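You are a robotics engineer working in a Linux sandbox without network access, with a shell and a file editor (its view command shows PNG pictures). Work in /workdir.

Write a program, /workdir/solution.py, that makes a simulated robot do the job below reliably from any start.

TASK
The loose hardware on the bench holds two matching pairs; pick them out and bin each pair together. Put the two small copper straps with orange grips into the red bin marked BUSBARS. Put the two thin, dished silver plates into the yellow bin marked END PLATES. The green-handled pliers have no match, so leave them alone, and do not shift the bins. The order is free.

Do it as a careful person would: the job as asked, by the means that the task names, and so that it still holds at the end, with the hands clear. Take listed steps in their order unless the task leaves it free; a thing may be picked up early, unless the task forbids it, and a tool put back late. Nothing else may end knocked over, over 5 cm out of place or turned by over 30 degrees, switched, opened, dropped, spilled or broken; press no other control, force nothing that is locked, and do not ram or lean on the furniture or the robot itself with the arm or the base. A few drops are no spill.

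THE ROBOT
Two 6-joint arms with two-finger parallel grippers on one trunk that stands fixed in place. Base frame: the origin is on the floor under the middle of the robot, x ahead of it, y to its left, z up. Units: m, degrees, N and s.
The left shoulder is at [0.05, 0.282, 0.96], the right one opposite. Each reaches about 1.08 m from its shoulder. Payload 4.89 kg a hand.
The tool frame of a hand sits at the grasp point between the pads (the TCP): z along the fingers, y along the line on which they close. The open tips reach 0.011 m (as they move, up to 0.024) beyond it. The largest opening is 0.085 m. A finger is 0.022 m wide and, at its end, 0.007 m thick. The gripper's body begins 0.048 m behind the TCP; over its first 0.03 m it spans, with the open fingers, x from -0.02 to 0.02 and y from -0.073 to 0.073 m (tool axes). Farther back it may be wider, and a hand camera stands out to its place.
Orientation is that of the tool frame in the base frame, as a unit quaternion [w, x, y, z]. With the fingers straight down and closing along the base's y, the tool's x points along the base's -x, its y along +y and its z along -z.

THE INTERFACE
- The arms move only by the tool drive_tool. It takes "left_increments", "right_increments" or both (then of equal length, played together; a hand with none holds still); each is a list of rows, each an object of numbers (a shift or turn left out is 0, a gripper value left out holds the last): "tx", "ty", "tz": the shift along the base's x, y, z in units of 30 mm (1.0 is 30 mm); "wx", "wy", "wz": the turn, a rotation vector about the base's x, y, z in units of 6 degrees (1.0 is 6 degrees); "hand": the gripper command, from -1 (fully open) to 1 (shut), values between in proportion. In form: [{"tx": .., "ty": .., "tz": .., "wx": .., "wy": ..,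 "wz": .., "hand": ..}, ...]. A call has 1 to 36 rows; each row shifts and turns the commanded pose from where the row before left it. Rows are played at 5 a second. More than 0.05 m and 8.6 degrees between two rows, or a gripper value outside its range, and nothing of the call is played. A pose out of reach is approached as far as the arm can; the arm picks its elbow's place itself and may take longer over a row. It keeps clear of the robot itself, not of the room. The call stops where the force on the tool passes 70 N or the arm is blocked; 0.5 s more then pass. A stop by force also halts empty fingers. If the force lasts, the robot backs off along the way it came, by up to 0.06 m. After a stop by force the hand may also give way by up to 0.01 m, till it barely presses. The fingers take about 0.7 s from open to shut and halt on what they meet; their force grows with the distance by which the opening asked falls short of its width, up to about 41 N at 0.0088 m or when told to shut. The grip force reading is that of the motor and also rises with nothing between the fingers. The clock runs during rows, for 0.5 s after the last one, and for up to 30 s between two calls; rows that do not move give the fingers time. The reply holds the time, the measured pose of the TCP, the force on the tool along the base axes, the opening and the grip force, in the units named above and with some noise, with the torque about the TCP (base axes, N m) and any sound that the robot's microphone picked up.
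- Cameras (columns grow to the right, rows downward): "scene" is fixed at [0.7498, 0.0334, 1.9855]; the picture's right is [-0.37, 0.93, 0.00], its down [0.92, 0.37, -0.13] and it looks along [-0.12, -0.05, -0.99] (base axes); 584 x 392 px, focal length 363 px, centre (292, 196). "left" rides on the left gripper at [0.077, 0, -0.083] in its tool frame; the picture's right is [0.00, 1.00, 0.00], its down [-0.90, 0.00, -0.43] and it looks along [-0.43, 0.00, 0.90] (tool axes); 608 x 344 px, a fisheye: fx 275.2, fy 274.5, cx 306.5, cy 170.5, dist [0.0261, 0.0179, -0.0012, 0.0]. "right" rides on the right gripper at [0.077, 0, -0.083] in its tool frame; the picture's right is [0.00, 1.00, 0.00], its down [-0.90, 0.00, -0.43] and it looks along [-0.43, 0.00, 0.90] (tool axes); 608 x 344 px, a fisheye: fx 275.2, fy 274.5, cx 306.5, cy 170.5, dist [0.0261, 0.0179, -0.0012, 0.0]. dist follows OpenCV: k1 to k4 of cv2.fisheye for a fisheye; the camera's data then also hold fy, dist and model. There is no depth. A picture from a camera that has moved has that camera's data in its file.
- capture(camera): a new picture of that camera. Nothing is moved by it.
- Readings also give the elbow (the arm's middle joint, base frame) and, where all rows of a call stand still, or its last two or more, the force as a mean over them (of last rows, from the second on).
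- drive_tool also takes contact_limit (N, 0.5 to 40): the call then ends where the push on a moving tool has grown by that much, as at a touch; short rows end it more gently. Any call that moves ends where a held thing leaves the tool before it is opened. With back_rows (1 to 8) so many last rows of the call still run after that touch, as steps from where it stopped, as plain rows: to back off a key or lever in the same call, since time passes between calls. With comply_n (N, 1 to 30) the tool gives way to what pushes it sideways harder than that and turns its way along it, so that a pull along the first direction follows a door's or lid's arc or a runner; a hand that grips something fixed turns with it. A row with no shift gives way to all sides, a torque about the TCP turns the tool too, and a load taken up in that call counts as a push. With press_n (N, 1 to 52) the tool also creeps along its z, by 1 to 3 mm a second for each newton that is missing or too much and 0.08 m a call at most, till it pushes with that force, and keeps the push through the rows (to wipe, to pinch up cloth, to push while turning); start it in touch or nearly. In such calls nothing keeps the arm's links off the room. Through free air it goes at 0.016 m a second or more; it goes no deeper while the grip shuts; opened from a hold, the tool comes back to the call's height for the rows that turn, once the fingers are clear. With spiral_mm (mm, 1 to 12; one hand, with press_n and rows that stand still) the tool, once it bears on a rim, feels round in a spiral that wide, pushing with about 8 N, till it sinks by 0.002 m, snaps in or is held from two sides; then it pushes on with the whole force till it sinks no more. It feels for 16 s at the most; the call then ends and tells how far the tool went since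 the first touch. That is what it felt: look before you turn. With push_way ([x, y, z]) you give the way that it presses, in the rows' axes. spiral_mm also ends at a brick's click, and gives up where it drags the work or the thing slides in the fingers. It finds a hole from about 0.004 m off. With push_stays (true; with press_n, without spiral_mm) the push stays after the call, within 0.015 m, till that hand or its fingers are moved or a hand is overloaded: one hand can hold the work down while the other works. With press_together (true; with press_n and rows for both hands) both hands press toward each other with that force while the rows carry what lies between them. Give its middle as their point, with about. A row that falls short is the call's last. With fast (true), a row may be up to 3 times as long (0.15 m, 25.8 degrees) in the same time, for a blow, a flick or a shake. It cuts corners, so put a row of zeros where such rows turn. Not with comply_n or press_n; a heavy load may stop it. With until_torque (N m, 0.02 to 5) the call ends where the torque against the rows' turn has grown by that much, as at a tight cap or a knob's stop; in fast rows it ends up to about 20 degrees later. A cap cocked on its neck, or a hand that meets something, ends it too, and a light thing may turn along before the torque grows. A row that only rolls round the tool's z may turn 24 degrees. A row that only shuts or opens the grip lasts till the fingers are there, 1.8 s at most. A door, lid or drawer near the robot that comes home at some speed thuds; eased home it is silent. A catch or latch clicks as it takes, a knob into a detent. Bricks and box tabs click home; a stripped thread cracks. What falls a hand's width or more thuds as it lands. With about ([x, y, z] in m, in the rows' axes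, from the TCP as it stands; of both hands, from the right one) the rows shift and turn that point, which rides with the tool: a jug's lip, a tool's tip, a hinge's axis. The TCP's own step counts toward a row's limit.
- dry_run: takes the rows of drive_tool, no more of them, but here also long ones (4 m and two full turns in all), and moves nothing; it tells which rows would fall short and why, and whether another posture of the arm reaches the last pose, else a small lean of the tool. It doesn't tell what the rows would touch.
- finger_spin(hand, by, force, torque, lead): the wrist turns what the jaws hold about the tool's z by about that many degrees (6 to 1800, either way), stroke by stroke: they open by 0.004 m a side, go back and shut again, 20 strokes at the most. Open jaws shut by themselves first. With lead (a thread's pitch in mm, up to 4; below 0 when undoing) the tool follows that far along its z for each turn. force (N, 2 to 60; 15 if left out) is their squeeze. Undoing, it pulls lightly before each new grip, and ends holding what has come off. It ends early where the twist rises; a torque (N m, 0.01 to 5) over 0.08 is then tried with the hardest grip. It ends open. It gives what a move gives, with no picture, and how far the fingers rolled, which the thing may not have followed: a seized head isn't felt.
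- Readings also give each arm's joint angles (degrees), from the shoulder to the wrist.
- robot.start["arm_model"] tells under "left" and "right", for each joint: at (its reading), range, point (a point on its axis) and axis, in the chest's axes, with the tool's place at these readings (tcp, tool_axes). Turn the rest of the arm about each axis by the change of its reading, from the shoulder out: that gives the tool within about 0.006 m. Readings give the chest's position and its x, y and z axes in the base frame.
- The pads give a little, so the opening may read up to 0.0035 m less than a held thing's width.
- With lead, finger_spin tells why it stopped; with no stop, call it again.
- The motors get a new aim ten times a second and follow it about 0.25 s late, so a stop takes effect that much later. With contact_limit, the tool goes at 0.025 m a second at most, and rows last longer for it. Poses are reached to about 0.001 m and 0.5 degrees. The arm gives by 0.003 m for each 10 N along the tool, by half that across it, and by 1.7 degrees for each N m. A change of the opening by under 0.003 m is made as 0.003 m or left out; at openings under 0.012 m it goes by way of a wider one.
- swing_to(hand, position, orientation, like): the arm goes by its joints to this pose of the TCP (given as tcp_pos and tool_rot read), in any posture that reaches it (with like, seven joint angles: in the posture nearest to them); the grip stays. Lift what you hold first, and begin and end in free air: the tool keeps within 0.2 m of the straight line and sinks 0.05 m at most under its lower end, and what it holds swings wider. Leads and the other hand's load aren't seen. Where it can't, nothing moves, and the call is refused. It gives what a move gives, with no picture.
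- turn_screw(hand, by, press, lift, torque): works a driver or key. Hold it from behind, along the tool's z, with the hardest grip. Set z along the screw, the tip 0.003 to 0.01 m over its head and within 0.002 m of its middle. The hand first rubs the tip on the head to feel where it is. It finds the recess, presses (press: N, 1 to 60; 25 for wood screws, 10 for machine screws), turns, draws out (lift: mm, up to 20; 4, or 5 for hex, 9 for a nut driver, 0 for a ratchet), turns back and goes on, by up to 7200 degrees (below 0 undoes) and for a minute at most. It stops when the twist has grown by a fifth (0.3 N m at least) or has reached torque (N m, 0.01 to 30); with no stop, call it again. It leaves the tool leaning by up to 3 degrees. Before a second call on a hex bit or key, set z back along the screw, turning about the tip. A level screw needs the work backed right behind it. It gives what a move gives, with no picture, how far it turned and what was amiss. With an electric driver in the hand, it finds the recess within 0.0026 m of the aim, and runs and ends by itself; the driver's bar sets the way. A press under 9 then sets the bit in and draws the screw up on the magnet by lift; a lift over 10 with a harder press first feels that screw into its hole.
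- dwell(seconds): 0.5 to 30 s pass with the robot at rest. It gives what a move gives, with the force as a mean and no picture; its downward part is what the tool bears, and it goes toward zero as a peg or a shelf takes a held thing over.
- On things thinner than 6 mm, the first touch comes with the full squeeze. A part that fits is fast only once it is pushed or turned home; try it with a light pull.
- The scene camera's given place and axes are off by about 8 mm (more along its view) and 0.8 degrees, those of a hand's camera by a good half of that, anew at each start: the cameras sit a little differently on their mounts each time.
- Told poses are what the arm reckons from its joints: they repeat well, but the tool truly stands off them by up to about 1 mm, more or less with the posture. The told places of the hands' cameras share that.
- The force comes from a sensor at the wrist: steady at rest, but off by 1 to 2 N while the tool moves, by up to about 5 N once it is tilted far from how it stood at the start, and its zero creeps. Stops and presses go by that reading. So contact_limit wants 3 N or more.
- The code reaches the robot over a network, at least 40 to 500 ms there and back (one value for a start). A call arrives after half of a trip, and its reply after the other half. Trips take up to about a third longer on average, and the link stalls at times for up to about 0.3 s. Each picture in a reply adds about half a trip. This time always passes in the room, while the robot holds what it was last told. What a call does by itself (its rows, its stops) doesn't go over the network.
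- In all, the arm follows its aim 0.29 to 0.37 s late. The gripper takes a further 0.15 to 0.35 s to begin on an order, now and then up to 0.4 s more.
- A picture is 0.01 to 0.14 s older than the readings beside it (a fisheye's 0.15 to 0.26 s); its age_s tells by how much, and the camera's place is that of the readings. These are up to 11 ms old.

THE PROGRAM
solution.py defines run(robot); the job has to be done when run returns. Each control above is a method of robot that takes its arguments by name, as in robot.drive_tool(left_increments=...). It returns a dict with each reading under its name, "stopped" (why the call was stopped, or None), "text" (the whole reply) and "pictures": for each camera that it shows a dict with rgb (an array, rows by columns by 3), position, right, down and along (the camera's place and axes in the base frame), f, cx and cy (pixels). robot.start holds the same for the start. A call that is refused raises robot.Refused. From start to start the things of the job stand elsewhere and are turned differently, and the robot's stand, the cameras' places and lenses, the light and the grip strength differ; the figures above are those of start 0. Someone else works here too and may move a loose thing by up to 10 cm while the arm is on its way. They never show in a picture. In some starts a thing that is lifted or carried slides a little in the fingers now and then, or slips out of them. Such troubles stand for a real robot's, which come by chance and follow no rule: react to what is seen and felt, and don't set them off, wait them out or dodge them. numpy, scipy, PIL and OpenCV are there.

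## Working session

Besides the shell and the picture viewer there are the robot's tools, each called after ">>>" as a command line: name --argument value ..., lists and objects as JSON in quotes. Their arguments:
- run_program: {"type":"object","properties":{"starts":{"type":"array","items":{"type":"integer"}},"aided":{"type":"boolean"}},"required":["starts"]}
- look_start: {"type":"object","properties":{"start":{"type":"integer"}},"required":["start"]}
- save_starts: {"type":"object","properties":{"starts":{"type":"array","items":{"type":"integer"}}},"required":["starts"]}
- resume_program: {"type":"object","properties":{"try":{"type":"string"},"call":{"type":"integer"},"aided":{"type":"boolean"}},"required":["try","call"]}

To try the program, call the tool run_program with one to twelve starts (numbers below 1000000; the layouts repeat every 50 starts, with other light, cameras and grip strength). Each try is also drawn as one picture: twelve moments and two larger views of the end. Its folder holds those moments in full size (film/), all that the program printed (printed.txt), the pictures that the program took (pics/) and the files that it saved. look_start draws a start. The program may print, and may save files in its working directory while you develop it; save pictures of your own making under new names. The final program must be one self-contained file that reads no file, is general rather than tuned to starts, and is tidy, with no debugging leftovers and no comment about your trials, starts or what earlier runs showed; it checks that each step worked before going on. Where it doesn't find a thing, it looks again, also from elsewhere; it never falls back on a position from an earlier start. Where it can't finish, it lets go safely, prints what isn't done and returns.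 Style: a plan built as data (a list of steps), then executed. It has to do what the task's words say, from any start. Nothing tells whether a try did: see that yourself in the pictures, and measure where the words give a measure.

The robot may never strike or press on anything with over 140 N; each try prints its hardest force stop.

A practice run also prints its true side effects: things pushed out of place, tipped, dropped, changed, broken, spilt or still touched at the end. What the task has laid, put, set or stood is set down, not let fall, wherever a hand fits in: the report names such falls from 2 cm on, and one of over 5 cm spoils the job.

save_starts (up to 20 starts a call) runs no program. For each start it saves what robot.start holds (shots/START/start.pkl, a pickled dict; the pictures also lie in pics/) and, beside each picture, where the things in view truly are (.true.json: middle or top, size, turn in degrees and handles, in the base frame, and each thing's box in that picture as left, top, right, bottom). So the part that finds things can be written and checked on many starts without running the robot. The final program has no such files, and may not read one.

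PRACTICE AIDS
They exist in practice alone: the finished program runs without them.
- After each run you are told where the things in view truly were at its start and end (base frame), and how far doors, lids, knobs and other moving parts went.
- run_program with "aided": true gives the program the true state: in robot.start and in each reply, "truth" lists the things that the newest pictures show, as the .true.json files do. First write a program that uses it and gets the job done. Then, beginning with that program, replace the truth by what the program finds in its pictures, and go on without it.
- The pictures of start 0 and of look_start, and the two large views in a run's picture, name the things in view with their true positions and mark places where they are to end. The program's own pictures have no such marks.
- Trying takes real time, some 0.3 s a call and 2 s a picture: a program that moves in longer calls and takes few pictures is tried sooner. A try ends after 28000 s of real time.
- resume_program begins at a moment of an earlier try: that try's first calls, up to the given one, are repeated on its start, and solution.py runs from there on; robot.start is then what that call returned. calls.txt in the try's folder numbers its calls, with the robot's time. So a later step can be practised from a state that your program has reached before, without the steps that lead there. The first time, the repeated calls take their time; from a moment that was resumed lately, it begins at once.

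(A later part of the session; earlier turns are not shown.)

```bash
cd /workdir && cat dev/src/c_*.py dev/src/d_*.py
```

```text
# ---------------------------------------------------------------- what is known of the bench

Solid = namedtuple('Solid', 'centre half yaw')
ROBOT_BEAM = Solid((0.0, 0.0, 0.6), (0.16, 0.56, 0.2), 0)
LINK_RADIUS = 0.055


def block(thing, along, across, height):
    """A box in a thing's own frame, given by its two ends in each direction."""
    ends = np.array([along, across, height], float)
    return Solid(thing.point(ends.mean(1)), np.abs(ends[:, 1] - ends[:, 0]) / 2, thing.yaw)


def walls(bin_):
    """A bin's walls, and around them room for whatever may stand close by, nearly as high."""
    front, back, side = SIZE[bin_.kind][0] / 2, -SIZE[bin_.kind][0] / 2, SIZE[bin_.kind][1] / 2
    tall, apron = (-0.1, BIN_RIM), (-0.1, BIN_RIM - 0.012)
    solids = [block(bin_, (back, -BIN_LEDGE), (-side, side), tall),
              block(bin_, (BIN_FRONT, 0.2), (-side, side), (-0.1, BIN_LIP))]
    for s in (1, -1):
        solids += [block(bin_, (back, front), (s * BIN_SIDE, s * side), tall),
                   block(bin_, (BIN_FRONT, front), (s * (BIN_SIDE - 0.008), s * side), tall),
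                   block(bin_, (-0.2, 0.2), (s * side, s * 0.2), apron)]
    return solids


def clearance(points, solids):
    """Smallest gap between the points (last but one axis) and the solids; negative inside."""
    x, y, z = np.ascontiguousarray(np.moveaxis(points, -1, 0), np.float32)
    gap = np.ones(x.shape[:-1])
    for centre, half, yaw in solids:
        centre, half, (c, s) = np.float32(centre), np.float32(half), np.float32(turn('z', yaw)[:2, 0])
        dx, dy = x - centre[0], y - centre[1]
        flat = np.maximum(np.abs(c * dx + s * dy) - half[0], np.abs(c * dy - s * dx) - half[1])
        gap = np.minimum(gap, np.maximum(flat, np.abs(z - centre[2]) - half[2]).min(-1))
    return gap


class World:
    """The bench edge and the things, each as its most telling picture showed it."""

    def __init__(self):
        self.edge = (0.4, 0.0, np.inf)     # x at y = 0, dx/dy, doubt; a cautious guess until it is seen
        self.joint = None                  # y and doubt of the joint between two bench tops
        self.things = []
        self.refuted = []          # far sightings that a close look did not bear out

    def knows_edge(self):
        return np.isfinite(self.edge[2])

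    def depth(self, points):
        """How far behind the bench's front edge the points are."""
        points = np.asarray(points)
        return points[..., 0] - self.edge[0] - self.edge[1] * points[..., 1]

    def spots(self, depth, y):
        return vectors(self.edge[0] + self.edge[1] * y + depth, y)

    def of_kind(self, *kinds):
        return [thing for thing in self.things if thing.kind in kinds]

    def bin(self, colour):
        return next(iter(self.of_kind(colour)), None)

    def bin_at(self, xy):
        for bin_ in self.of_kind('red', 'yellow'):
            if np.all(np.abs(bin_.local([*xy, 0])[:2]) < (BIN_BACK, BIN_SIDE)):
                return bin_
        return None

    def is_binned(self, thing):
        bin_ = self.bin_at(thing.xy)
        return bin_ is not None and bin_.kind == BIN_FOR.get(thing.kind)

    def unsorted(self, kind):
        return [thing for thing in self.of_kind(kind) if not self.is_binned(thing)]

    def count_binned(self, kind):
        return len(self.of_kind(kind)) - len(self.unsorted(kind))

    def missing(self):
        """Whether any thing that the task names has yet to be found."""
        return any(len(self.of_kind(kind)) < (PAIR if kind in BIN_FOR else 1) for kind in SIZE)

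    def refute(self, thing):
        self.things.remove(thing)
        self.refuted.append(thing)

    def bench(self):
        return self.zone(0, 0)

    def zone(self, depth, height):
        """Everything behind that depth and below that height."""
        return Solid((self.edge[0] + depth + 1, 0, BENCH + height - 0.5), (1, 2, 0.5),
                     -np.degrees(np.arctan(self.edge[1])))

    def solids(self, skip=None, inside=None, room=LANE):
        """All that stands on the bench. Within the bin `inside` only its walls and contents count."""
        solids = [self.zone(0.56, 0.25)] + (walls(inside) if inside else [self.zone(room, 0.15)])
        for thing in self.things:
            if thing is not skip and thing is not inside:
                length, width = np.array(SIZE[thing.kind][:2]) / 2 + min(thing.doubt, 0.01)
                solids.append(block(thing, (-length, length), (-width, width), (-0.1, SIZE[thing.kind][2])))
        return solids

    def learn(self, view):
        """Takes in a picture and returns the things that it showed."""
        edge = find_edge(view, self.spots(0, view.eye[1])[0] if self.knows_edge() else None)
        if edge and view.upright and edge[2] < max(0.004, self.edge[2]):
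            self.edge = edge
        if not self.knows_edge():
            return []
        joint = find_joint(view, self.edge[0], self.joint and self.joint[0])
        if joint and view.upright and (not self.joint or joint[1] < self.joint[1]):
            self.joint = joint

        def on_bench(xy):
            return -0.02 < self.depth(xy) < 0.55 and abs(xy[1]) < 0.85

        def in_lane(xy):
            return on_bench(xy) and self.depth(xy) < LANE + 0.1 and self.bin_at(xy) is None

        seen = []
        for colour in BIN_FOR.values():
            seen += self.merge(view, find_bins(view, colour, on_bench, self.bin(colour)), 1.0)
        straps = find_straps(view, lambda xy: in_lane(xy) or self.bin_at(xy) is not None)
        for strap in straps:
            strap.base = BENCH + (BIN_FLOOR if self.bin_at(strap.xy) else 0)
        return (seen + self.merge(view, straps, 0.14) + self.merge(view, find_plates(view, in_lane), 0.14)
                + self.merge(view, find_pliers(view, in_lane), 1.0))

    def merge(self, view, found, within):
        """Matches sightings to known things, nearest first; the rest are new."""
        found = [new for new in found if view.calibrated
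                 or all(new.kind != old.kind or norm(new.xy - old.xy) > 0.05 for old in self.refuted)]
        pairs = [(norm(new.xy - old.xy), new, old) for new in found for old in self.of_kind(new.kind)
                 if new.kind != 'plate' or self.bin_at(old.xy) is None]
        seen = []
        for distance, new, old in sorted(pairs, key=lambda pair: pair[0]):
            if distance < within and new in found and old not in seen:
                found.remove(new)
                seen.append(old)
                if new.doubt < max(0.004, old.doubt) or distance > 2.5 * (new.doubt + old.doubt):
                    old.xy, old.yaw, old.doubt, old.base = new.xy, new.yaw, new.doubt, new.base
        self.things += found
        return seen + found


# ---------------------------------------------------------------- choosing poses and paths

Viewpoint = namedtuple('Viewpoint', 'cost side pose')
Pick = namedtuple('Pick', 'cost side hover pose opening width relay')
Place = namedtuple('Place', 'cost hover pose thing')
Slide = namedtuple('Slide', 'cost side hover pose path crosses')
Pinch = namedtuple('Pinch', 'cost side approach pose grip')
Lay = namedtuple('Lay', 'cost way across stages')

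SLIDE_OPENING, PINCH_OPENING, RELEASE = 0.04, 0.045, 0.012
PLATE_KEPT = 0.030             # how far behind the edge an overhanging plate's middle stays
TURN_RATE = 190                # degrees that a plate follows the fingers for each metre it slides
ENTRY_PITCH, STAND_PITCH, ENTRY_FOOT = 60, 52, 0.082
# While it is lowered, the plate's top end rests on the lower pad:
# the plate's slope, the hand's pitch, the opening, and how much of the pad lies under the plate.
LOWERING = np.array([(46, 54, 0.030, 0.026), (38, 58, 0.040, 0.028), (30, 62, 0.045, 0.028),
                     (23, 66, 0.050, 0.026), (17, 72, 0.055, 0.016), (12, 76, 0.060, 0.005)])


def heading(v):
    return np.degrees(np.arctan2(v[..., 1], v[..., 0]))


def other(side):
    return 'left' if side == 'right' else 'right'


def frame_of(thing):
    """A loose thing's pose, at its middle."""
    return Pose(thing.point([0, 0, SIZE[thing.kind][2] / 2]), turn('z', thing.yaw))


def hull_of(kind):
    """Points on the edges of a loose thing, about its middle."""
    length, width, height = SIZE[kind]
    return np.vstack([outline(length, width, z, 0.012) for z in (-height / 2, height / 2)])


def backed(pose, distance):
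    """The pose drawn back along the fingers."""
    return Pose(pose.p - np.asarray(distance)[..., None] * pose.R[..., 2], pose.R)


def between(a, b, count):
    """Poses on the straight way from a to b, without a itself."""
    share = np.linspace(0, 1, count + 1)[1:, None]
    swing = Rotation.from_matrix(b.R @ a.R.T).as_rotvec()
    return Pose(a.p + share * (b.p - a.p), Rotation.from_rotvec(share * swing).as_matrix() @ a.R)


def link_gap(side, joints, solids):
    """Clearance of the forearm and wrist from the solids, the robot's beam and its other shoulder."""
    neighbour = Solid(shoulder(other(side)), (0.13, 0.2, 0.1), 0)
    links = pose_for(side, np.nan_to_num(joints))[1]
    return clearance(links, [ROBOT_BEAM, neighbour] + solids) - LINK_RADIUS


def strain(side, pose):
    """A cost that grows toward the joint limits and is infinite beyond them."""
    left = slack(side, pose)
    return np.where(left > 0, ramp(left, 12, 0) ** 2, np.inf)


def effort(side, pose, now):
    """A small cost for the way from the arm's present joint angles."""
    return np.nan_to_num(np.abs(joints_for(side, pose) - now[side]).max(-1)) / 400


def crowding(gap, least, roomy):
    return np.where(gap > least, 2 * ramp(gap, roomy, least) ** 2, np.inf)


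def cheapest(costs, *extras, bound=np.inf, batch=200):
    """Index and total of the best candidate; each dear extra(indices) is asked only where it can matter."""
    order, best = np.argsort(costs), None
    for first in range(0, len(order), batch):
        some = order[first:first + batch]
        totals = costs[some]
        if not totals[0] < bound:
            break
        for extra in extras:
            some, totals = some[totals < bound], totals[totals < bound]
            totals = totals + (extra(some) if len(some) else 0)
        if len(some) and totals.min() < bound:
            best, bound = some[np.argmin(totals)], totals.min()
    return best, bound


def corners_of(points):
    return points[ConvexHull(points).vertices]


def best_of(options):
    return min((option for option in options if option), key=lambda option: option.cost, default=None)


def hover_over(world, side, pose, body, skip, least, rise=None):
    """The nearest pose back along the fingers, or along rise, that is clear of everything."""
    solids = world.solids(skip) + [world.bench()]
    for distance in np.arange(least, 0.3, 0.02):
        hover = backed(pose, distance) if rise is None else shifted(pose, distance * rise)
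        if slack(side, hover) <= 0:
            return None
        if clearance(carried(hover, body), solids) > 0.027:
            return hover
    return None


def plan_route(world, side, start, goal, body, skip=None):
    """Ways, as closely spaced poses, that take the hand with the points `body` through free air."""
    solids = world.solids(skip) + [world.bench()]
    needed = min(0.025, *(clearance(carried(pose, body), solids) - 0.004 for pose in (start, goal)))

    def raised(pose, height):
        inward = (shoulder(side) - pose.p) * [1, 1, 0]
        return shifted(pose, height * UP + inward * max(0.0, norm(inward) - 0.8))

    heights = sorted(itertools.product((0, 0.06, 0.12, 0.2), repeat=2), key=sum)
    stops = [[raised(pose, h) for pose, h in zip((start, goal), pair) if h] for pair in heights]
    stops += [vias[:1] + [Pose(np.array([0.55, (start.p[1] + goal.p[1]) / 2, 1.25]), DOWN)] + vias[1:]
              for vias in stops]
    for vias in stops:
        if any(slack(side, pose) <= 0 for pose in vias):
            continue
        corners = [joints_for(side, pose) for pose in [start] + vias + [goal]]
        joints = chain(corners, 1)
        poses = pose_for(side, joints)[0]
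        if (clearance(carried(one(poses, np.s_[::3]), body), solids).min() > needed
                and link_gap(side, joints, solids).min() > min(0, link_gap(side, joints[0], solids) - 0.005)):
            yield poses


def plan_viewpoint(world, side, points, now, body, avoid=()):
    """A pose from which the hand's camera has the points in sight, as steeply and closely as may be."""
    target = (points.min(0) + points.max(0)) / 2
    yaw, lean, distance, aim = grid(np.arange(0, 360, 15), [0, 12, 24, 36],
                                    np.arange(0.2, 0.55, 0.04), [6, 13, 20]).T
    outward = heading(target - shoulder(side))
    R = turn('z', outward) @ turn('y', -lean) @ turn('z', yaw - outward) @ DOWN
    eye = target + apply(R @ turn('y', -aim), -UP) * distance[:, None]
    poses = Pose(eye - apply(R, CAMERA), R)
    rays = (points - eye[:, None]) @ R
    pitch, sideways = heading(rays[..., [2, 0]] * [1, -1]), heading(vectors(rays[..., 2], np.abs(rays[..., 1])))
    unseen = np.mean((pitch < -6) | (pitch > 31) | (sideways > 48), -1)
    height, aside = eye[:, 2] - BENCH, norm(eye[:, :2] - target[:2])
    costs = 8 * unseen + 4 * (height + 2 * aside ** 2 / height) + strain(side, poses) + effort(side, poses, now)
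    costs += sum(2 * ramp(norm(eye - earlier), 0.15, 0) for earlier in avoid)
    solids = world.solids() + [world.bench()]
    best, cost = cheapest(costs, lambda i: crowding(clearance(carried(one(poses, i), body), solids), 0.03, 0.04))
    return None if best is None else Viewpoint(cost, side, one(poses, best))


def plan_place(world, side, strap, grip, width, bin_, now, bound=np.inf):
    """Where and how to set a held strap down: in the bin or, with none, where both arms reach it."""
    if bin_:
        spots = bin_.point(grid(np.linspace(-0.05, 0.05, 5), np.linspace(-0.036, 0.036, 7), [BIN_FLOOR]))
        yaws = bin_.yaw + grid([0, 180], [-30, -15, 0, 15, 30]).sum(1) + 90 * (width < GRIP_LENGTH)
    else:
        spots = world.spots(*grid([0.07, 0.11, 0.15], np.linspace(-0.25, 0.25, 11)).T)
        spots, yaws = np.column_stack([spots, np.full(len(spots), BENCH)]), np.arange(0, 360, 30)
    leans = np.vstack([[0, 0], grid([5, 10, 16, 22, 30], np.arange(0, 360, 45))])
    spot, yaw, lean = grid(*(np.arange(len(a)) for a in (spots, yaws, leans))).astype(int).T
    tilts = turn('z', leans[:, 1]) @ turn('y', leans[:, 0]) @ turn('z', -leans[:, 1])
    hand = np.vstack([hand_points(width), finger_points(width + RELEASE), finger_points(width + RELEASE) * [1, -1, 1]])
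    body = np.vstack([hand, carried(grip, hull_of('strap'))])
    height = 0.002 - (carried(inverted(grip), body) @ tilts[:, 2].T).min(0)[lean]
    middles = Pose(spots[spot] + height[:, None] * UP, turn('z', yaws)[yaw] @ tilts[lean])
    poses = compose(middles, inverted(grip))
    drop = height - SIZE['strap'][2] / 2
    costs = np.where(drop < 0.015, 60 * drop + leans[lean, 0] / 30, np.inf)
< truncated lines 319-320 >
...t, 1] - SIGN[side] * 0.1) + crowding(
            slack(other(side), Pose(spots + 0.02 * UP, DOWN))[spot], 0, 10)
    solids, corners = world.solids(strap, bin_), corners_of(body)

    def reach(some):
        pose = one(poses, some)
        return strain(side, pose) + strain(side, backed(pose, 0.19)) / 2 + effort(side, pose, now)

    def fits(some):
        return np.where(clearance(carried(one(poses, some), corners), solids) > 0.005, 0, np.inf)

    def room(some):
        sweep = carried(backed(one(poses, some), np.array([0, 0.02, 0.05, 0.09])[:, None]), body)
        return crowding(clearance(sweep, solids).min(0), 0.005, 0.015)

    best, cost = cheapest(costs, reach, fits, room, bound=bound, batch=500)
    hover = best is not None and hover_over(world, side, one(poses, best), body, strap, 0.07)
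    if not hover:
        return None
    laid = Thing('strap', middles.p[best, :2], heading(middles.R[best, :, 0]), 0.006, spots[0, 2])
    return Place(cost, hover, one(poses, best), laid)


def strap_grasps(world, side, strap, now):
    """Ways to pinch a strap by its grip, across or end to end."""
    inside = world.bin_at(strap.xy)
    solids = world.solids(strap, inside, max(LANE, world.depth(strap.xy) + 0.095))
    picks = []
    for yaw, lean, roll, play in grid([0, 90, 180, 270], [0, -8, 8, -16, 16, -25, 25], [0, -10, 10], [0.024, 0.014]):
        across = yaw % 180 == 0
        width = SIZE['strap'][1] if across else GRIP_LENGTH
        R = turn('z', strap.yaw + yaw) @ turn('y', lean) @ turn('x', roll) @ DOWN
        hand = np.vstack([hand_points(width), hand_points(width + play)])
        height = (0.003 if across else TAB_HEIGHT + 0.002) - (hand @ R[2]).min()
        rise = (height - 0.008) / -R[2, 2]
        pose = Pose(strap.point([0, 0, 0.008]) - rise * R[:, 2], R)
        cost = (0 if across else 0.3) + abs(lean) / 40 + abs(roll) / 10 + 0.8 * (play < 0.02)
        cost += strain(side, pose) + effort(side, pose, now)
        if np.isfinite(cost) and (across or not roll):
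            sweep = carried(backed(pose, np.array([0, 0.025, 0.06, 0.1])), hand)
            cost += crowding(clearance(sweep, solids).min(), 0.002, 0.015)
            hover = np.isfinite(cost) and hover_over(world, side, pose, hand, strap, 0.1)
            if hover:
                picks.append(Pick(cost, side, hover, pose, width + play, width, False))
    return picks


def plan_pick(world, strap, now):
    """The best grasp from which the strap gets into its bin; else one that brings it to the other arm."""
    grasps = sorted((pick for side in SIGN for pick in strap_grasps(world, side, strap, now)),
                    key=lambda pick: pick.cost)
    best, bound = None, np.inf
    for pick in grasps:
        if pick.cost < bound:
            grip = compose(inverted(pick.pose), frame_of(strap))
            place = plan_place(world, pick.side, strap, grip, pick.width, world.bin(BIN_FOR['strap']),
                               {pick.side: joints_for(pick.side, pick.pose)}, bound - pick.cost)
            if place:
                best, bound = pick._replace(cost=pick.cost + place.cost), pick.cost + place.cost
    return best or best_of(pick._replace(relay=True) for pick in grasps)


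def plate_grip(skew, roll, bite):
    """The plate's pose in a hand that pinches its end: skewed in its plane, `bite` deep."""
    R = turn('z', skew) @ turn('y', 90) @ turn('z', roll)
    tool = Pose([-SIZE['plate'][0] / 2, 0, 0] + np.asarray(bite - tip_reach(0.006))[..., None] * R[..., 2], R)
    return inverted(tool)


def foot_frame(bin_, way, across, along, floor):
    """Frame at a standing plate's foot, facing the end wall; way is 1 for the front, -1 for the back."""
    return Pose(bin_.point([way * along, across, floor]), turn('z', bin_.yaw + 90 - 90 * way))


def standing(foot, pitch, grip):
    """The hand's pose when the plate in it stands on this foot at this pitch."""
    length, _, height = SIZE['plate']
    R = foot.R @ turn('y', pitch)
    return compose(Pose(foot.p - apply(R, [length / 2, 0, -height / 2]), R), inverted(grip))


def propping(foot, grip, slope, pitch, opening, under, lean):
    """The open hand's pose when the plate's top end rests on its lower pad."""
    length, tool = SIZE['plate'][0], inverted(grip)
    aside = tool.p[1] - tool.R[1, 2] / tool.R[0, 2] * (tool.p[0] + length / 2)
    R = turn('z', lean) @ tool.R
    top = Pose(foot.p + apply(foot.R @ turn('y', slope), [-length, 0, 0]), foot.R @ turn('y', pitch))
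    return compose(top, Pose([0, aside, opening / 2] + (under - tip_reach(opening)) * R[:, 2], R))


def wall_distance(way):
    return BIN_FRONT if way > 0 else BIN_BACK


def floor_under(world, point):
    """Height of the bin's floor at a point, with the plates that already lie there."""
    length, width, height = SIZE['plate']
    return BIN_FLOOR + height * sum(np.all(np.abs(plate.local(point)[:2]) < (length / 2, width / 2 + 0.03))
                                    for plate in world.of_kind('plate') if world.is_binned(plate))


def entry_poses(world, bin_, lay, grip):
    """The hand's poses with the plate's foot over the rim and on the floor, clear of the end wall."""
    floor = floor_under(world, bin_.point([lay.way * ENTRY_FOOT, lay.across, 0]))
    return [standing(foot_frame(bin_, lay.way, lay.across, ENTRY_FOOT, z), ENTRY_PITCH, grip)
            for z in (0.18, floor)]


def plan_lay(world, side, plate, grip, ways=(1, -1)):
    """How to stand a held plate against an end wall of its bin and lower it as far as the hand fits."""
    bin_ = world.bin(BIN_FOR['plate'])
    solids = world.solids(plate, bin_)
    shut, options = hand_points(0.006), []
    for way, across in itertools.product(ways, (0, -0.008, 0.008)):
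        lay = Lay(0, way, across, [])
        above, entered = entry_poses(world, bin_, lay, grip)
        foot = foot_frame(bin_, way, across, wall_distance(way) - 0.003, BIN_FLOOR)
        gripped = [above, *(shifted(entered, z * UP) for z in (0, 0.03, 0.06)), standing(foot, STAND_PITCH, grip)]
        gripped = Pose(*map(np.array, zip(*gripped)))
        cost = abs(across) * 40 + strain(side, gripped).max()
        if not np.isfinite(cost):
            continue
        cost += crowding(clearance(carried(gripped, shut), solids).min(), 0.004, 0.012)
        for spread, lean in itertools.product((0, 1, 2), (0, -10, 10)):
            stages, tight = [], 0.02 * abs(lean)
            for i, stage in enumerate(LOWERING):
                stage = np.append(stage, 0) + np.array([0, 3 * spread, 0.011 * spread, 0, lean]) * min(1, i / 3)
                pose = propping(foot, grip, *stage)
                leaving = Pose(*map(np.array, zip(pose, *way_out(pose))))
                gap = clearance(carried(leaving, hand_points(stage[2])), solids).min()
                if gap < 0.005 or slack(side, leaving).min() <= 0:
                    break
                stages.append(stage)
                tight = max(tight, 0.02 * abs(lean) + 0.3 * crowding(gap, 0.005, 0.012) + 0.5 * strain(side, leaving).max())
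                options.append(Lay(cost + tight + 0.15 * spread + (stage[0] / 20) ** 2, way, across, list(stages)))
    return best_of(option for option in options if np.isfinite(option.cost))


def way_out(pose):
    """Poses by which the hand slips out from under a lowered plate and leaves the bin."""
    clear = backed(pose, 0.035)
    return [clear] + [Pose(np.array([*clear.p[:2], BENCH + z]), pose.R) for z in (0.16, 0.22)]


def pinch_options(world, plate):
    """For each arm, the grips that can be laid into the bin, with what that costs."""
    options = []
    for side, skew, roll in itertools.product(SIGN, (0, -10, 10, -20, 20, -30, 30), (90, -90)):
        lay = plan_lay(world, side, plate, plate_grip(skew, roll, 0.028))
        if lay:
            options.append((lay.cost + abs(skew) / 20, side, skew, roll))
    return sorted(options)


def pinch_costs(world, side, middles, skew, roll):
    """Costs, poses, starting shifts and bites for pinching plates that lie at these poses."""
    bites = np.array([0.031, 0.027, 0.023, 0.019])[:, None]
    poses = compose(middles, inverted(plate_grip(np.full(bites.shape, skew), roll, bites)))
    poses = Pose(poses.p, np.broadcast_to(poses.R, poses.p.shape + (3,)))
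    hand = np.vstack([hand_points(0.006), hand_points(PINCH_OPENING)])
    costs = 40 * (0.031 - bites) + crowding(clearance(carried(poses, hand), [world.bench()]), 0.005, 0.012)
    costs = costs + strain(side, poses) + crowding(link_gap(side, joints_for(side, poses), [world.bench()]), 0, 0.02)
    best = np.argmin(costs, 0), np.arange(len(middles.p))
    poses, costs, bites = one(poses, best), costs[best], bites[best[0], 0]
    along_edge = np.array([world.edge[1], 1, 0])
    starts = np.stack(np.broadcast_arrays(-(bites[:, None] + 0.018) * poses.R[..., 2],
                                          0.09 * along_edge, -0.09 * along_edge))
    begun = Pose(poses.p + starts, np.broadcast_to(poses.R, starts.shape + (3,)))
    extra = [[0], [0.3], [0.3]] + 0.5 * strain(side, begun) + 0.5 * strain(side, shifted(begun, 0.12 * UP))
    extra += crowding(link_gap(side, joints_for(side, begun), [world.bench()]), 0, 0.01)
    best = np.argmin(extra, 0), np.arange(len(middles.p))
    return costs + extra[best], poses, starts[best], bites


def plan_pinch(world, plate, options):
    """How to pinch a plate that overhangs the edge; None if it does not lie right for that."""
    middle = frame_of(Thing('plate', plate.xy, wrap(plate.yaw, 180)))
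    solids, pinches = world.solids(plate), []
    for cost, side, skew, roll in options:
        costs, poses, starts, bites = pinch_costs(world, side, Pose(middle.p[None], middle.R[None]), skew, roll)
        pose = one(poses, 0)
        start = shifted(pose, starts[0])
        gap = clearance(carried(between(start, pose, 4), hand_points(PINCH_OPENING)), solids).min()
        if np.isfinite(costs[0]) and gap > 0.005:
            pinches.append(Pinch(cost + costs[0], side, start, pose, plate_grip(skew, roll, bites[0])))
    return best_of(pinches)


def slide_paths(world, plate, goals, rng, count=20000, points=40):
    """Random broken lines from the plate to the goals (y, yaw), turning it no faster than it follows."""
    goal = rng.integers(len(goals), size=count)
    end = world.spots(PLATE_KEPT, goals[goal, 0])
    twist = wrap(goals[goal, 1] - plate.yaw, 180)
    bends = rng.integers(4, size=count)
    spread = rng.uniform(0.03, 0.2, count)
    corners = [np.broadcast_to(plate.xy, end.shape)]
    for i in range(3):
        y = plate.xy[1] + (end[:, 1] - plate.xy[1]) * rng.random(count) + spread * rng.uniform(-1, 1, count)
        via = world.spots(rng.uniform(PLATE_KEPT + 0.008, 0.18, count), y)
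        corners.append(np.where((i < bends)[:, None], via, corners[-1]))
    corners = np.stack(corners + [end], 1)
    legs = norm(np.diff(corners, axis=1))
    length = legs.sum(1)
    gone = np.linspace(0, 1, points) * length[:, None]
    done = np.clip((gone[..., None] - (legs.cumsum(1) - legs)[:, None]) / (legs[:, None] + 1e-9), 0, 1)
    xy = corners[:, :1] + done @ np.diff(corners, axis=1)
    needed = np.abs(twist) / TURN_RATE
    span = needed + (length - needed) * rng.random(count)
    begin = (length - span) * rng.random(count)
    turned = twist[:, None] * np.clip((gone - begin[:, None]) / (span[:, None] + 1e-9), 0, 1)
    costs = np.where(length >= needed, 2.5 * length + 0.15 * bends + 0.4 * needed / (span + 1e-9), np.inf)
    return goal, costs, xy, plate.yaw + turned


def crosses_joint(world, ys, yaws):
    """Whether a plate on each path slides onto another bench top; it tends to catch there."""
    if not world.joint:
        return np.zeros(len(ys), bool)
    (length, width, _), angle = SIZE['plate'], np.radians(yaws)
    extent = (length * np.abs(np.sin(angle)) + width * np.abs(np.cos(angle))) / 2
    beyond = np.stack([extent + ys - world.joint[0], extent - ys + world.joint[0]])
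    least, margin = np.minimum.accumulate(beyond, -1), 0.006 + world.joint[1]
    return np.any((least < margin) & (beyond > -margin) & (beyond > least + 0.002), (0, 2))


def plan_slide(world, plate, options, now):
    """A way to slide a plate, under two fingertips, to where it overhangs and can be pinched."""
    goals = grid(np.arange(-0.54, 0.481, 0.03), np.arange(-30, 31, 5))
    ends = Pose(np.column_stack([world.spots(PLATE_KEPT, goals[:, 0]), np.full(len(goals), BENCH + 0.003)]),
                turn('z', goals[:, 1]))
    worth = np.min([np.full(len(goals), np.inf)] + [cost + pinch_costs(world, side, ends, skew, roll)[0]
                                                    for cost, side, skew, roll in options[:8]], axis=0)
    worth += 1.5 * np.abs(goals[:, 0] - world.bin(BIN_FOR['plate']).xy[1])
    solids = world.solids(plate, room=max(LANE, world.depth(plate.xy) + 0.095))
    footprint = outline(*SIZE['plate'][:2], 0, 0.012)
    worth += crowding(clearance(carried(ends, footprint), solids), 0.008, 0.02)
    good = np.flatnonzero(worth < worth.min() + 5)
    if not len(good):
        return None
    goal, costs, xy, yaw = slide_paths(world, plate, goals[good], np.random.default_rng(0))
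    step, crosses = norm(xy[:, 1] - xy[:, 0]), crosses_joint(world, xy[..., 1], yaw)
    gone = step[:, None] * np.arange(xy.shape[1])
    costs += worth[good][goal] + 4 * crosses + 5 * step * ramp(world.depth(xy), 0.07, PLATE_KEPT).sum(1)
    hand, slides = hand_points(SLIDE_OPENING), []
    for side, flip in itertools.product(SIGN, (90, -90)):
        fingers = Pose((0.003 + tip_reach(SLIDE_OPENING)) * UP, turn('z', flip) @ DOWN)
        pose = compose(frame_of(plate), fingers)
        hover = slack(side, pose) > 0 and hover_over(world, side, pose, hand, plate, 0.12)
        if not hover or clearance(carried(backed(pose, np.array([0, 0.03])), hand), solids).min() < 0.002:
            continue
        body = np.vstack([footprint, carried(fingers, hand[np.abs(hand[:, 0]) > 0.045])])

        def frames(some):
            return Pose(vectors(xy[some, :, 0], xy[some, :, 1], BENCH + 0.003), turn('z', yaw[some]))

        def reach(some):
            poses = compose(frames(some), fingers)
            leaps = np.nan_to_num(np.abs(np.diff(joints_for(side, poses), axis=1))).max((1, 2))
            return np.where(leaps < 60, strain(side, poses).max(1), np.inf)

        def room(some):
            gap = clearance(carried(frames(some), body), solids)
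            eased = gap + np.maximum(0, 0.02 - gap[:, :1] - 0.2 * gone[some])
            return crowding(np.where(gap < np.minimum(gap[:, :1], 0.004) - 0.002, 0, eased).min(1), 0.006, 0.02)

        best, cost = cheapest(costs, reach, room, bound=min([np.inf] + [slide.cost for slide in slides]))
        if best is not None:
            path = compose(frames(best), fingers)
            slides.append(Slide(cost + effort(side, pose, now), side, hover, pose, path, crosses[best]))
    return best_of(slides)
```

```bash
cd /workdir && cat dev/src/e_*.py dev/src/f_*.py
```

```text
# ---------------------------------------------------------------- driving an arm

ROW_KEYS = ('tx', 'ty', 'tz', 'wx', 'wy', 'wz')
ROW_SHIFT, ROW_TURN, MOST_ROWS = 0.03, 6, 36
Load = namedtuple('Load', 'thing grip width source')     # grip: its pose in the hand; source: how it was taken


def gap_between(a, b):
    """Distance and angle between two poses."""
    cosine = (np.sum(a.R * b.R, axis=(-1, -2)) - 1) / 2
    return norm(a.p - b.p), np.degrees(np.arccos(np.clip(cosine, -1, 1)))


def is_near(a, b, distance, angle):
    return all(np.less(gap_between(a, b), (distance, angle)))


def thinned(poses, step, angle):
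    """Evenly spaced poses of a closely spaced way, at most a step and an angle apart, without its first."""
    shifts, turns = gap_between(one(poses, np.s_[1:]), one(poses, np.s_[:-1]))
    gone = np.append(0, np.cumsum(np.maximum(shifts / step, turns / angle)))
    marks = np.linspace(0, gone[-1], int(gone[-1]) + 2)[1:]
    return one(poses, np.minimum(np.searchsorted(gone, marks - 1e-9), len(gone) - 1))


class Arm:
    """One arm: its readings, what it holds, its way back to free air, and moves that check themselves."""

    def __init__(self, robot, side):
        self.robot, self.side = robot, side
        self.load = None
        self.way_back = []
        self.mount, self.mount_score = np.zeros(4), 0
        self.read(robot.start)
        self.aim = self.pose

    def read(self, reply):
        rotation = Rotation.from_quat(np.roll(reply[f'{self.side}_tool_rot'], -1))
        self.pose = Pose(np.array(reply[f'{self.side}_tcp_pos']), rotation.as_matrix())
        self.joints = np.delete(reply[f'{self.side}_joint angles'], 2)
        self.opening = reply[f'{self.side}_gripper_width']
        return reply['stopped']

    def rows_to(self, poses):
        p, R = np.vstack([self.aim.p, poses.p]), np.concatenate([[self.aim.R], poses.R])
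        turns = Rotation.from_matrix(R[1:] @ transposed(R[:-1])).as_rotvec(degrees=True)
        return [dict(zip(ROW_KEYS, map(float, row)))
                for row in np.hstack([np.diff(p, axis=0) / ROW_SHIFT, turns / ROW_TURN])]

    def play(self, rows, **options):
        return self.read(self.robot.drive_tool(**{f'{self.side}_increments': rows}, **options))

    def can_follow(self, poses):
        some = np.unique(np.linspace(0, len(poses.p) - 1, MOST_ROWS).astype(int))
        reply = self.robot.dry_run(**{f'{self.side}_increments': self.rows_to(one(poses, some))})
        return 'fall short' not in reply['text']

    def follow(self, poses, opening=None, **options):
        """Drives through the poses and returns why it stopped early, if it did."""
        hand = {} if opening is None else {'hand': max(-1.0, float(1 - 2 * opening / OPEN))}
        for first in range(0, len(poses.p), MOST_ROWS):
            some = one(poses, np.s_[first:first + MOST_ROWS])
            stopped = self.play([{**row, **hand} for row in self.rows_to(some)], **options)
            self.aim = one(some, -1)
            if not stopped and not is_near(self.aim, self.pose, 0.012, 4):
                self.wait()
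                if not is_near(self.aim, self.pose, 0.012, 4):
                    raise Setback(f'the {self.side} arm fell short of its aim')
            self.aim = self.pose
            self.check_load(stopped)
            if stopped:
                return stopped
        return None

    def move(self, goal, step=0.035, limit=None, opening=None):
        """Goes straight to the goal. With a limit, it stops at a touch and says whether there was one."""
        options = {'contact_limit': limit} if limit else {}
        for _ in range(3):
            distance, angle = gap_between(self.aim, goal)
            count = int(max(distance / step, angle / min(7, 400 * step))) + 1
            stopped = self.follow(between(self.aim, goal, count), opening, **options)
            if not stopped:
                return False
            if 'left the tool' not in stopped:
                break
        if limit:
            return True
        raise Setback(f'the {self.side} arm was stopped on its way')

    def approach(self, goal, limit=5):
        """Goes gently to a goal that should be free."""
        if self.move(goal, 0.01, limit):
            raise Setback(f'the {self.side} hand met something unexpected')

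    def touch(self, expected, early, late, limit=3):
        """Feels straight down for a touch near the expected pose; returns how much higher it came."""
        if not self.move(shifted(expected, -late * UP), 0.002, limit):
            raise Setback(f'the {self.side} hand found nothing where it should have touched')
        higher = self.pose.p[2] - expected.p[2]
        if higher > early:
            raise Setback(f'the {self.side} hand touched something too early')
        return higher

    def drag(self, poses, force):
        """Follows the poses at the height at which the fingertips press with this force."""
        poses = Pose(np.column_stack([poses.p[:, :2], np.full(len(poses.p), self.aim.p[2])]), poses.R)
        rows, still = self.rows_to(poses), [{'tx': 0.0}] * 3
        for first in range(0, len(rows), MOST_ROWS - len(still)):
            stopped = self.play(still + rows[first:first + MOST_ROWS - len(still)], press_n=force)
            self.aim = self.pose
            if stopped:
                break

    def grip(self, opening):
        if abs(opening - self.opening) > 0.002:
            self.play([{'hand': max(-1.0, float(1 - 2 * opening / OPEN))}])

    def take(self, load):
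        self.grip(0)
        if abs(self.opening - load.width) > 0.004:
            raise Setback(f'the fingers closed to {self.opening * 1000:.0f} mm, not on the {load.thing.kind}')
        self.load = load

    def release(self, opening):
        self.load = None
        self.grip(opening)

    def check_load(self, stopped):
        if self.load and (self.opening < self.load.width / 2 or 'left the tool' in (stopped or '')):
            self.wait()
            if self.opening < self.load.width / 2:
                load, self.load = self.load, None
                raise Slip(load.thing)

    def wait(self):
        self.read(self.robot.dwell(seconds=0.5))

    def withdraw(self):
        while self.way_back:
            self.move(self.way_back[0], 0.02)
            self.way_back.pop(0)

    def body(self):
        """Points on the hand and its load, in the tool's frame."""
        hand = hand_points(self.opening)
        return np.vstack([hand, carried(self.load.grip, hull_of(self.load.thing.kind))]) if self.load else hand

    def view(self):
        """What the hand's camera shows, apart from the hand and its load."""
        self.wait()
        picture = self.robot.capture(camera=self.side)['pictures'][self.side]
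        if self.opening > OPEN - 0.001:
            mount, score = fit_mount(picture, self.pose)
            if score > self.mount_score:
                self.mount, self.mount_score = mount, score
        finger = finger_points(self.opening)
        tip = finger[:, 2] - tip_reach(self.opening)
        parts = [part * [1, s, 1] for part in (finger[tip > -0.039], finger[tip < -0.03]) for s in (1, -1)]
        parts.append(grid([-0.02, 0.02], [-0.05, 0, 0.05], [-0.048, -0.07]))
        if self.load:
            parts.append(carried(self.load.grip, hull_of(self.load.thing.kind) * [1.15, 1.3, 1.5]))
        return View(picture, self.mount, [carried(self.pose, part) for part in parts])


# ---------------------------------------------------------------- the job

Step = namedtuple('Step', 'action thing')
ROUNDS = 10
TRUSTED = 0.0055               # doubt up to which a thing needs no closer look
PRESS = 12                     # force with which the fingertips slide a plate


def park_pose(side):
    return Pose(np.array([0.35, -0.58 * SIGN[side], 1.22]), DOWN)


def has_moved(thing, earlier, distance, angle):
    period = 180 if thing.kind in BIN_FOR else 360
    return norm(thing.xy - earlier.xy) > distance or abs(wrap(thing.yaw - earlier.yaw, period)) > angle


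def correction(thing, earlier):
    """The motion that takes a thing from where it was believed to be to where it is."""
    R = turn('z', wrap(thing.yaw - earlier.yaw, 180))
    return Pose(thing.point([0, 0, 0]) - R @ earlier.point([0, 0, 0]), R)


def required(plan, what):
    if not plan:
        raise Setback(f'found no way to {what}')
    return plan


class Job:
    """Looks at the bench, makes a list of steps and works through it, until nothing is left to do."""

    def __init__(self, robot):
        self.robot = robot
        self.arms = {side: Arm(robot, side) for side in SIGN}
        self.world = World()
        self.setbacks = Counter()
        self.viewpoints = []

    # -------- moving

    def joints(self):
        return {side: arm.joints for side, arm in self.arms.items()}

    def holder(self):
        return next((arm for arm in self.arms.values() if arm.load), None)

    def travel(self, arm, goal):
        arm.withdraw()
        if is_near(arm.pose, goal, 0.02, 7):
            if not is_near(arm.pose, goal, 0.002, 1):
                arm.move(goal)
            return
        ways = plan_route(self.world, arm.side, arm.pose, goal, arm.body(), arm.load and arm.load.thing)
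        for poses in (thinned(way, 0.03, 6) for way in itertools.islice(ways, 8)):
            if arm.can_follow(poses):
                arm.follow(poses)
                arm.wait()
                if not is_near(arm.pose, goal, 0.012, 4):
                    raise Setback(f'the {arm.side} arm was stopped on its way')
                return
        raise Setback(f'found no free way for the {arm.side} arm')

    def park(self, arm):
        self.travel(arm, park_pose(arm.side))
        arm.grip(OPEN)

    def reach(self, side, pose, opening=OPEN):
        """Brings an empty hand to a pose in free air, with the other arm out of the way."""
        self.park(self.arms[other(side)])
        arm = self.arms[side]
        arm.withdraw()
        arm.grip(opening)
        self.travel(arm, pose)
        return arm

    # -------- looking

    def look(self, arm):
        return self.world.learn(arm.view())

    def look_at(self, points, avoid=()):
        """Looks at the points with whichever hand does it best; returns the things seen."""
        viewpoint = best_of(plan_viewpoint(self.world, side, points, self.joints(), hand_points(OPEN), avoid)
                            for side in SIGN)
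        return self.look(self.reach(viewpoint.side, viewpoint.pose)) if viewpoint else []

    def inspect(self, thing):
        """Looks closely at a thing and, if it is not there, around it from two other places."""
        length, width, height = SIZE[thing.kind]
        tried = []
        for margin in (0.04, 0.2, 0.2):
            seen = self.look_at(thing.point(outline(length + margin, width + margin, height, 0.04)), tried)
            if thing in seen and thing.doubt < (TRUSTED if margin < 0.1 else 2 * TRUSTED):
                return True
            tried += [carried(arm.pose, CAMERA[None])[0] for arm in self.arms.values()]
        self.world.refute(thing)
        return False

    def find_again(self, thing):
        if not self.inspect(thing):
            raise Setback(f'the {thing.kind} is not where it was')

    def confirm(self, arm, thing, distance, angle):
        """Whether the hand's camera shows the thing where it was believed to be."""
        earlier = replace(thing)
        if thing in self.look(arm):
            return not has_moved(thing, earlier, distance, angle)
        self.find_again(thing)
        return False

    def survey(self):
        """An overview, a close look at all that is uncertain, and a search for whatever is missing."""
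        world = self.world
        for arm in self.arms.values():
            self.park(arm)
        world.learn(View(self.robot.capture(camera='scene')['pictures']['scene']))
        patches = [(depth, y) for depth in (0.12, 0.38) for y in (0, 0.3, -0.3, 0.6, -0.6)]
        looked = set()
        while True:
            unsure = [thing for thing in world.things if thing.doubt > TRUSTED and thing not in looked
                      and not world.is_binned(thing)]
            if unsure:
                looked.add(unsure[0])
                self.inspect(unsure[0])
            elif world.missing() and patches:
                self.look_at(Thing('patch', world.spots(*patches.pop(0)), 0).point(outline(0.26, 0.34, 0, 0.05)))
            else:
                break

    # -------- straps

    def pick(self, strap):
        for _ in range(5):
            pick = required(plan_pick(self.world, strap, self.joints()), 'grasp a strap')
            arm, planned = self.reach(pick.side, pick.hover), replace(strap)
            if not self.confirm(arm, strap, 0.005, 4):
                continue
            hover, pose = (compose(correction(strap, planned), pose) for pose in (pick.hover, pick.pose))
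            load = Load(strap, compose(inverted(pose), frame_of(strap)), pick.width, pick)
            arm.move(hover, opening=pick.opening)
            arm.way_back = [hover]
            arm.approach(pose)
            if self.confirm(arm, strap, 0.01, 12):
                arm.take(load)
                arm.withdraw()
                return
        raise Setback('the strap does not stay in one place')

    def set_down(self, strap, aside=False):
        """Sets the held strap into its bin, or aside on the bench if only the other arm gets it there."""
        arm = self.holder()
        bin_ = None if aside or arm.load.source.relay else self.world.bin(BIN_FOR['strap'])
        for _ in range(3):
            place = required(plan_place(self.world, arm.side, strap, arm.load.grip, arm.load.width, bin_,
                                        self.joints()), 'set the strap down')
            self.travel(arm, place.hover)
            planned = bin_ and replace(bin_)
            self.look(arm)
            if not bin_ or not has_moved(bin_, planned, 0.005, 3):
                break
        else:
            raise Setback('the red bin does not stay in one place')
        arm.way_back = [place.hover]
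        arm.approach(backed(place.pose, 0.015))
        if not arm.move(place.pose, 0.002, 3):
            arm.touch(place.pose, 0.015, 0.008)
        strap.xy, strap.yaw, strap.doubt, strap.base = astuple(place.thing)[1:]
        arm.release(arm.load.width + RELEASE)
        arm.withdraw()

    # -------- plates

    def slide(self, plate):
        """Slides the plate to the edge, again if need be, until it lies right for a pinch."""
        world = self.world
        options = required(pinch_options(world, plate), 'lay a plate into its bin')
        for done in range(6):
            pinch = plan_pinch(world, plate, options)
            if pinch and pinch.cost < options[0][0] + 2.5 + done:
                return
            slide = plan_slide(world, plate, options, self.joints())
            if pinch and (not slide or slide.cost > pinch.cost - 1):
                return
            path = required(slide, 'slide a plate to the edge').path
            planned = [replace(thing) for thing in world.things]
            self.look_at(carried(one(path, np.s_[::8]), outline(0.16, 0.2, 0, 0.1)).reshape(-1, 3))
            if len(planned) != len(world.things) or any(has_moved(*pair, 0.006, 5) for pair in zip(world.things, planned)):
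                slide = required(plan_slide(world, plate, options, self.joints()), 'slide a plate to the edge')
                planned = [replace(thing) for thing in world.things]
            arm, planned = self.reach(slide.side, slide.hover), planned[world.things.index(plate)]
            self.confirm(arm, plate, 0.006, 5)
            if has_moved(plate, planned, 0.008, 5):
                continue
            pose = compose(correction(plate, planned), slide.pose)
            arm.move(shifted(pose, (slide.hover.p - pose.p)[2] * UP), opening=SLIDE_OPENING)
            arm.way_back = [arm.pose]
            arm.approach(shifted(pose, 0.014 * UP))
            if not self.confirm(arm, plate, 0.008, 8):
                continue
            arm.touch(pose, 0.005, 0.005, 4)
            arm.drag(thinned(slide.path, 0.008, 3), PRESS)
            moved = compose(compose(arm.pose, inverted(pose)), frame_of(plate))
            plate.xy, plate.yaw, plate.doubt = moved.p[:2], heading(moved.R[:, 0]), 0.01
            arm.way_back = [shifted(arm.pose, height * UP) for height in (0.015, 0.12)]
            arm.withdraw()
            arm.grip(OPEN)
            self.confirm(arm, plate, 0.03, 30)
        raise Setback('the plate does not come to lie at the edge')

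    def pinch(self, plate):
        pinch = required(plan_pinch(self.world, plate, pinch_options(self.world, plate)), 'pinch a plate')
        above = shifted(pinch.approach, 0.12 * UP)
        arm = self.reach(pinch.side, above, PINCH_OPENING)
        self.look(arm)
        arm.way_back = [above]
        arm.approach(pinch.approach, 8)
        arm.way_back = [pinch.approach, above]
        arm.approach(pinch.pose)
        arm.take(Load(plate, pinch.grip, SIZE['plate'][2], pinch))
        arm.way_back = [shifted(pinch.pose, 0.11 * UP)]
        arm.withdraw()

    def lay(self, plate):
        """Stands the held plate on the bin's floor by an end wall, then lowers it on the opened hand."""
        arm, world = self.holder(), self.world
        bin_, grip = world.bin(BIN_FOR['plate']), arm.load.grip
        for _ in range(3):
            lay = required(plan_lay(world, arm.side, plate, grip), 'lay the plate into its bin')
            above, entered = entry_poses(world, bin_, lay, grip)
            self.travel(arm, above)
            planned = replace(bin_)
            self.look(arm)
            if not has_moved(bin_, planned, 0.005, 3):
                break
        else:
            raise Setback('the yellow bin does not stay in one place')
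        above, entered = entry_poses(world, bin_, lay, grip)
        arm.move(above)
        arm.way_back = [above]
        arm.approach(shifted(entered, 0.025 * UP), 4)
        longer = arm.touch(entered, 0.025, 0.012) / np.sin(np.radians(ENTRY_PITCH))
        grip = shifted(grip, longer * grip.R[:, 0])
        along = wall_distance(lay.way) - 0.005
        floor = floor_under(world, bin_.point([lay.way * along, lay.across, 0]))
        foot = foot_frame(bin_, lay.way, lay.across, along, floor)
        stood = standing(foot, STAND_PITCH, grip)
        arm.way_back = [shifted(entered, 0.03 * UP), above]
        arm.move(shifted(arm.pose, 0.008 * UP))
        arm.approach(shifted(stood, 0.008 * UP), 4)
        foot = shifted(foot, arm.touch(stood, 0.012, 0.012) * UP)
        lying = bin_.point([lay.way * (along - SIZE['plate'][0] / 2), lay.across, floor])
        plate.xy, plate.yaw, plate.doubt, plate.base = lying[:2], bin_.yaw, 0.01, lying[2]
        arm.release(0.02)
        for stage in lay.stages:
            arm.way_back = way_out(arm.pose)
            arm.move(propping(foot, grip, *stage), 0.005, opening=stage[2])
        clear, *arm.way_back = way_out(arm.pose)
        arm.move(clear, 0.004)
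        arm.withdraw()

    # -------- the plan and its execution

    def check(self, thing):
        """Looks whether the thing lies where it was put."""
        if thing.kind == 'plate':
            bin_ = self.world.bin('yellow')
            self.look_at(bin_.point(outline(0.235, 0.15, 0.1, 0.04)))
            return
        self.find_again(thing)

    def make_plan(self):
        actions = {'strap': (self.pick, self.set_down, self.check),
                   'plate': (self.slide, self.pinch, self.lay, self.check)}
        things = [thing for kind, colour in BIN_FOR.items() if self.world.bin(colour)
                  for thing in self.world.unsorted(kind)]
        things.sort(key=lambda thing: (self.setbacks[thing], thing.kind == 'plate', self.world.depth(thing.xy)))
        return [Step(action, thing) for thing in things for action in actions[thing.kind]]

    def let_go(self):
        """Gets both hands into free air, with whatever they hold set back on the bench."""
        for arm in self.arms.values():
            arm.withdraw()
        arm = self.holder()
        if arm and arm.load.thing.kind == 'strap':
            self.set_down(arm.load.thing, aside=True)
        elif arm:
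            pinch = arm.load.source
            self.travel(arm, shifted(pinch.pose, 0.11 * UP))
            arm.move(shifted(pinch.pose, -0.005 * UP), 0.005, 4)
            arm.load.thing.doubt = 0.02
            arm.release(PINCH_OPENING)
            arm.way_back = [pinch.approach, shifted(pinch.approach, 0.12 * UP)]
            arm.withdraw()

    def work(self):
        for _ in range(ROUNDS):
            step = None
            try:
                self.let_go()
                self.survey()
                plan = self.make_plan()
                if not plan:
                    return
                for step in plan:
                    step.action(step.thing)
            except Setback as setback:
                print(f'Starting over: {setback}.')
                if isinstance(setback, Slip):
                    self.world.things.remove(setback.thing)
                if step:
                    self.setbacks[step.thing] += 1


def run(robot):
    job = Job(robot)
    job.work()
    print({kind: job.world.count_binned(kind) for kind in BIN_FOR})
```

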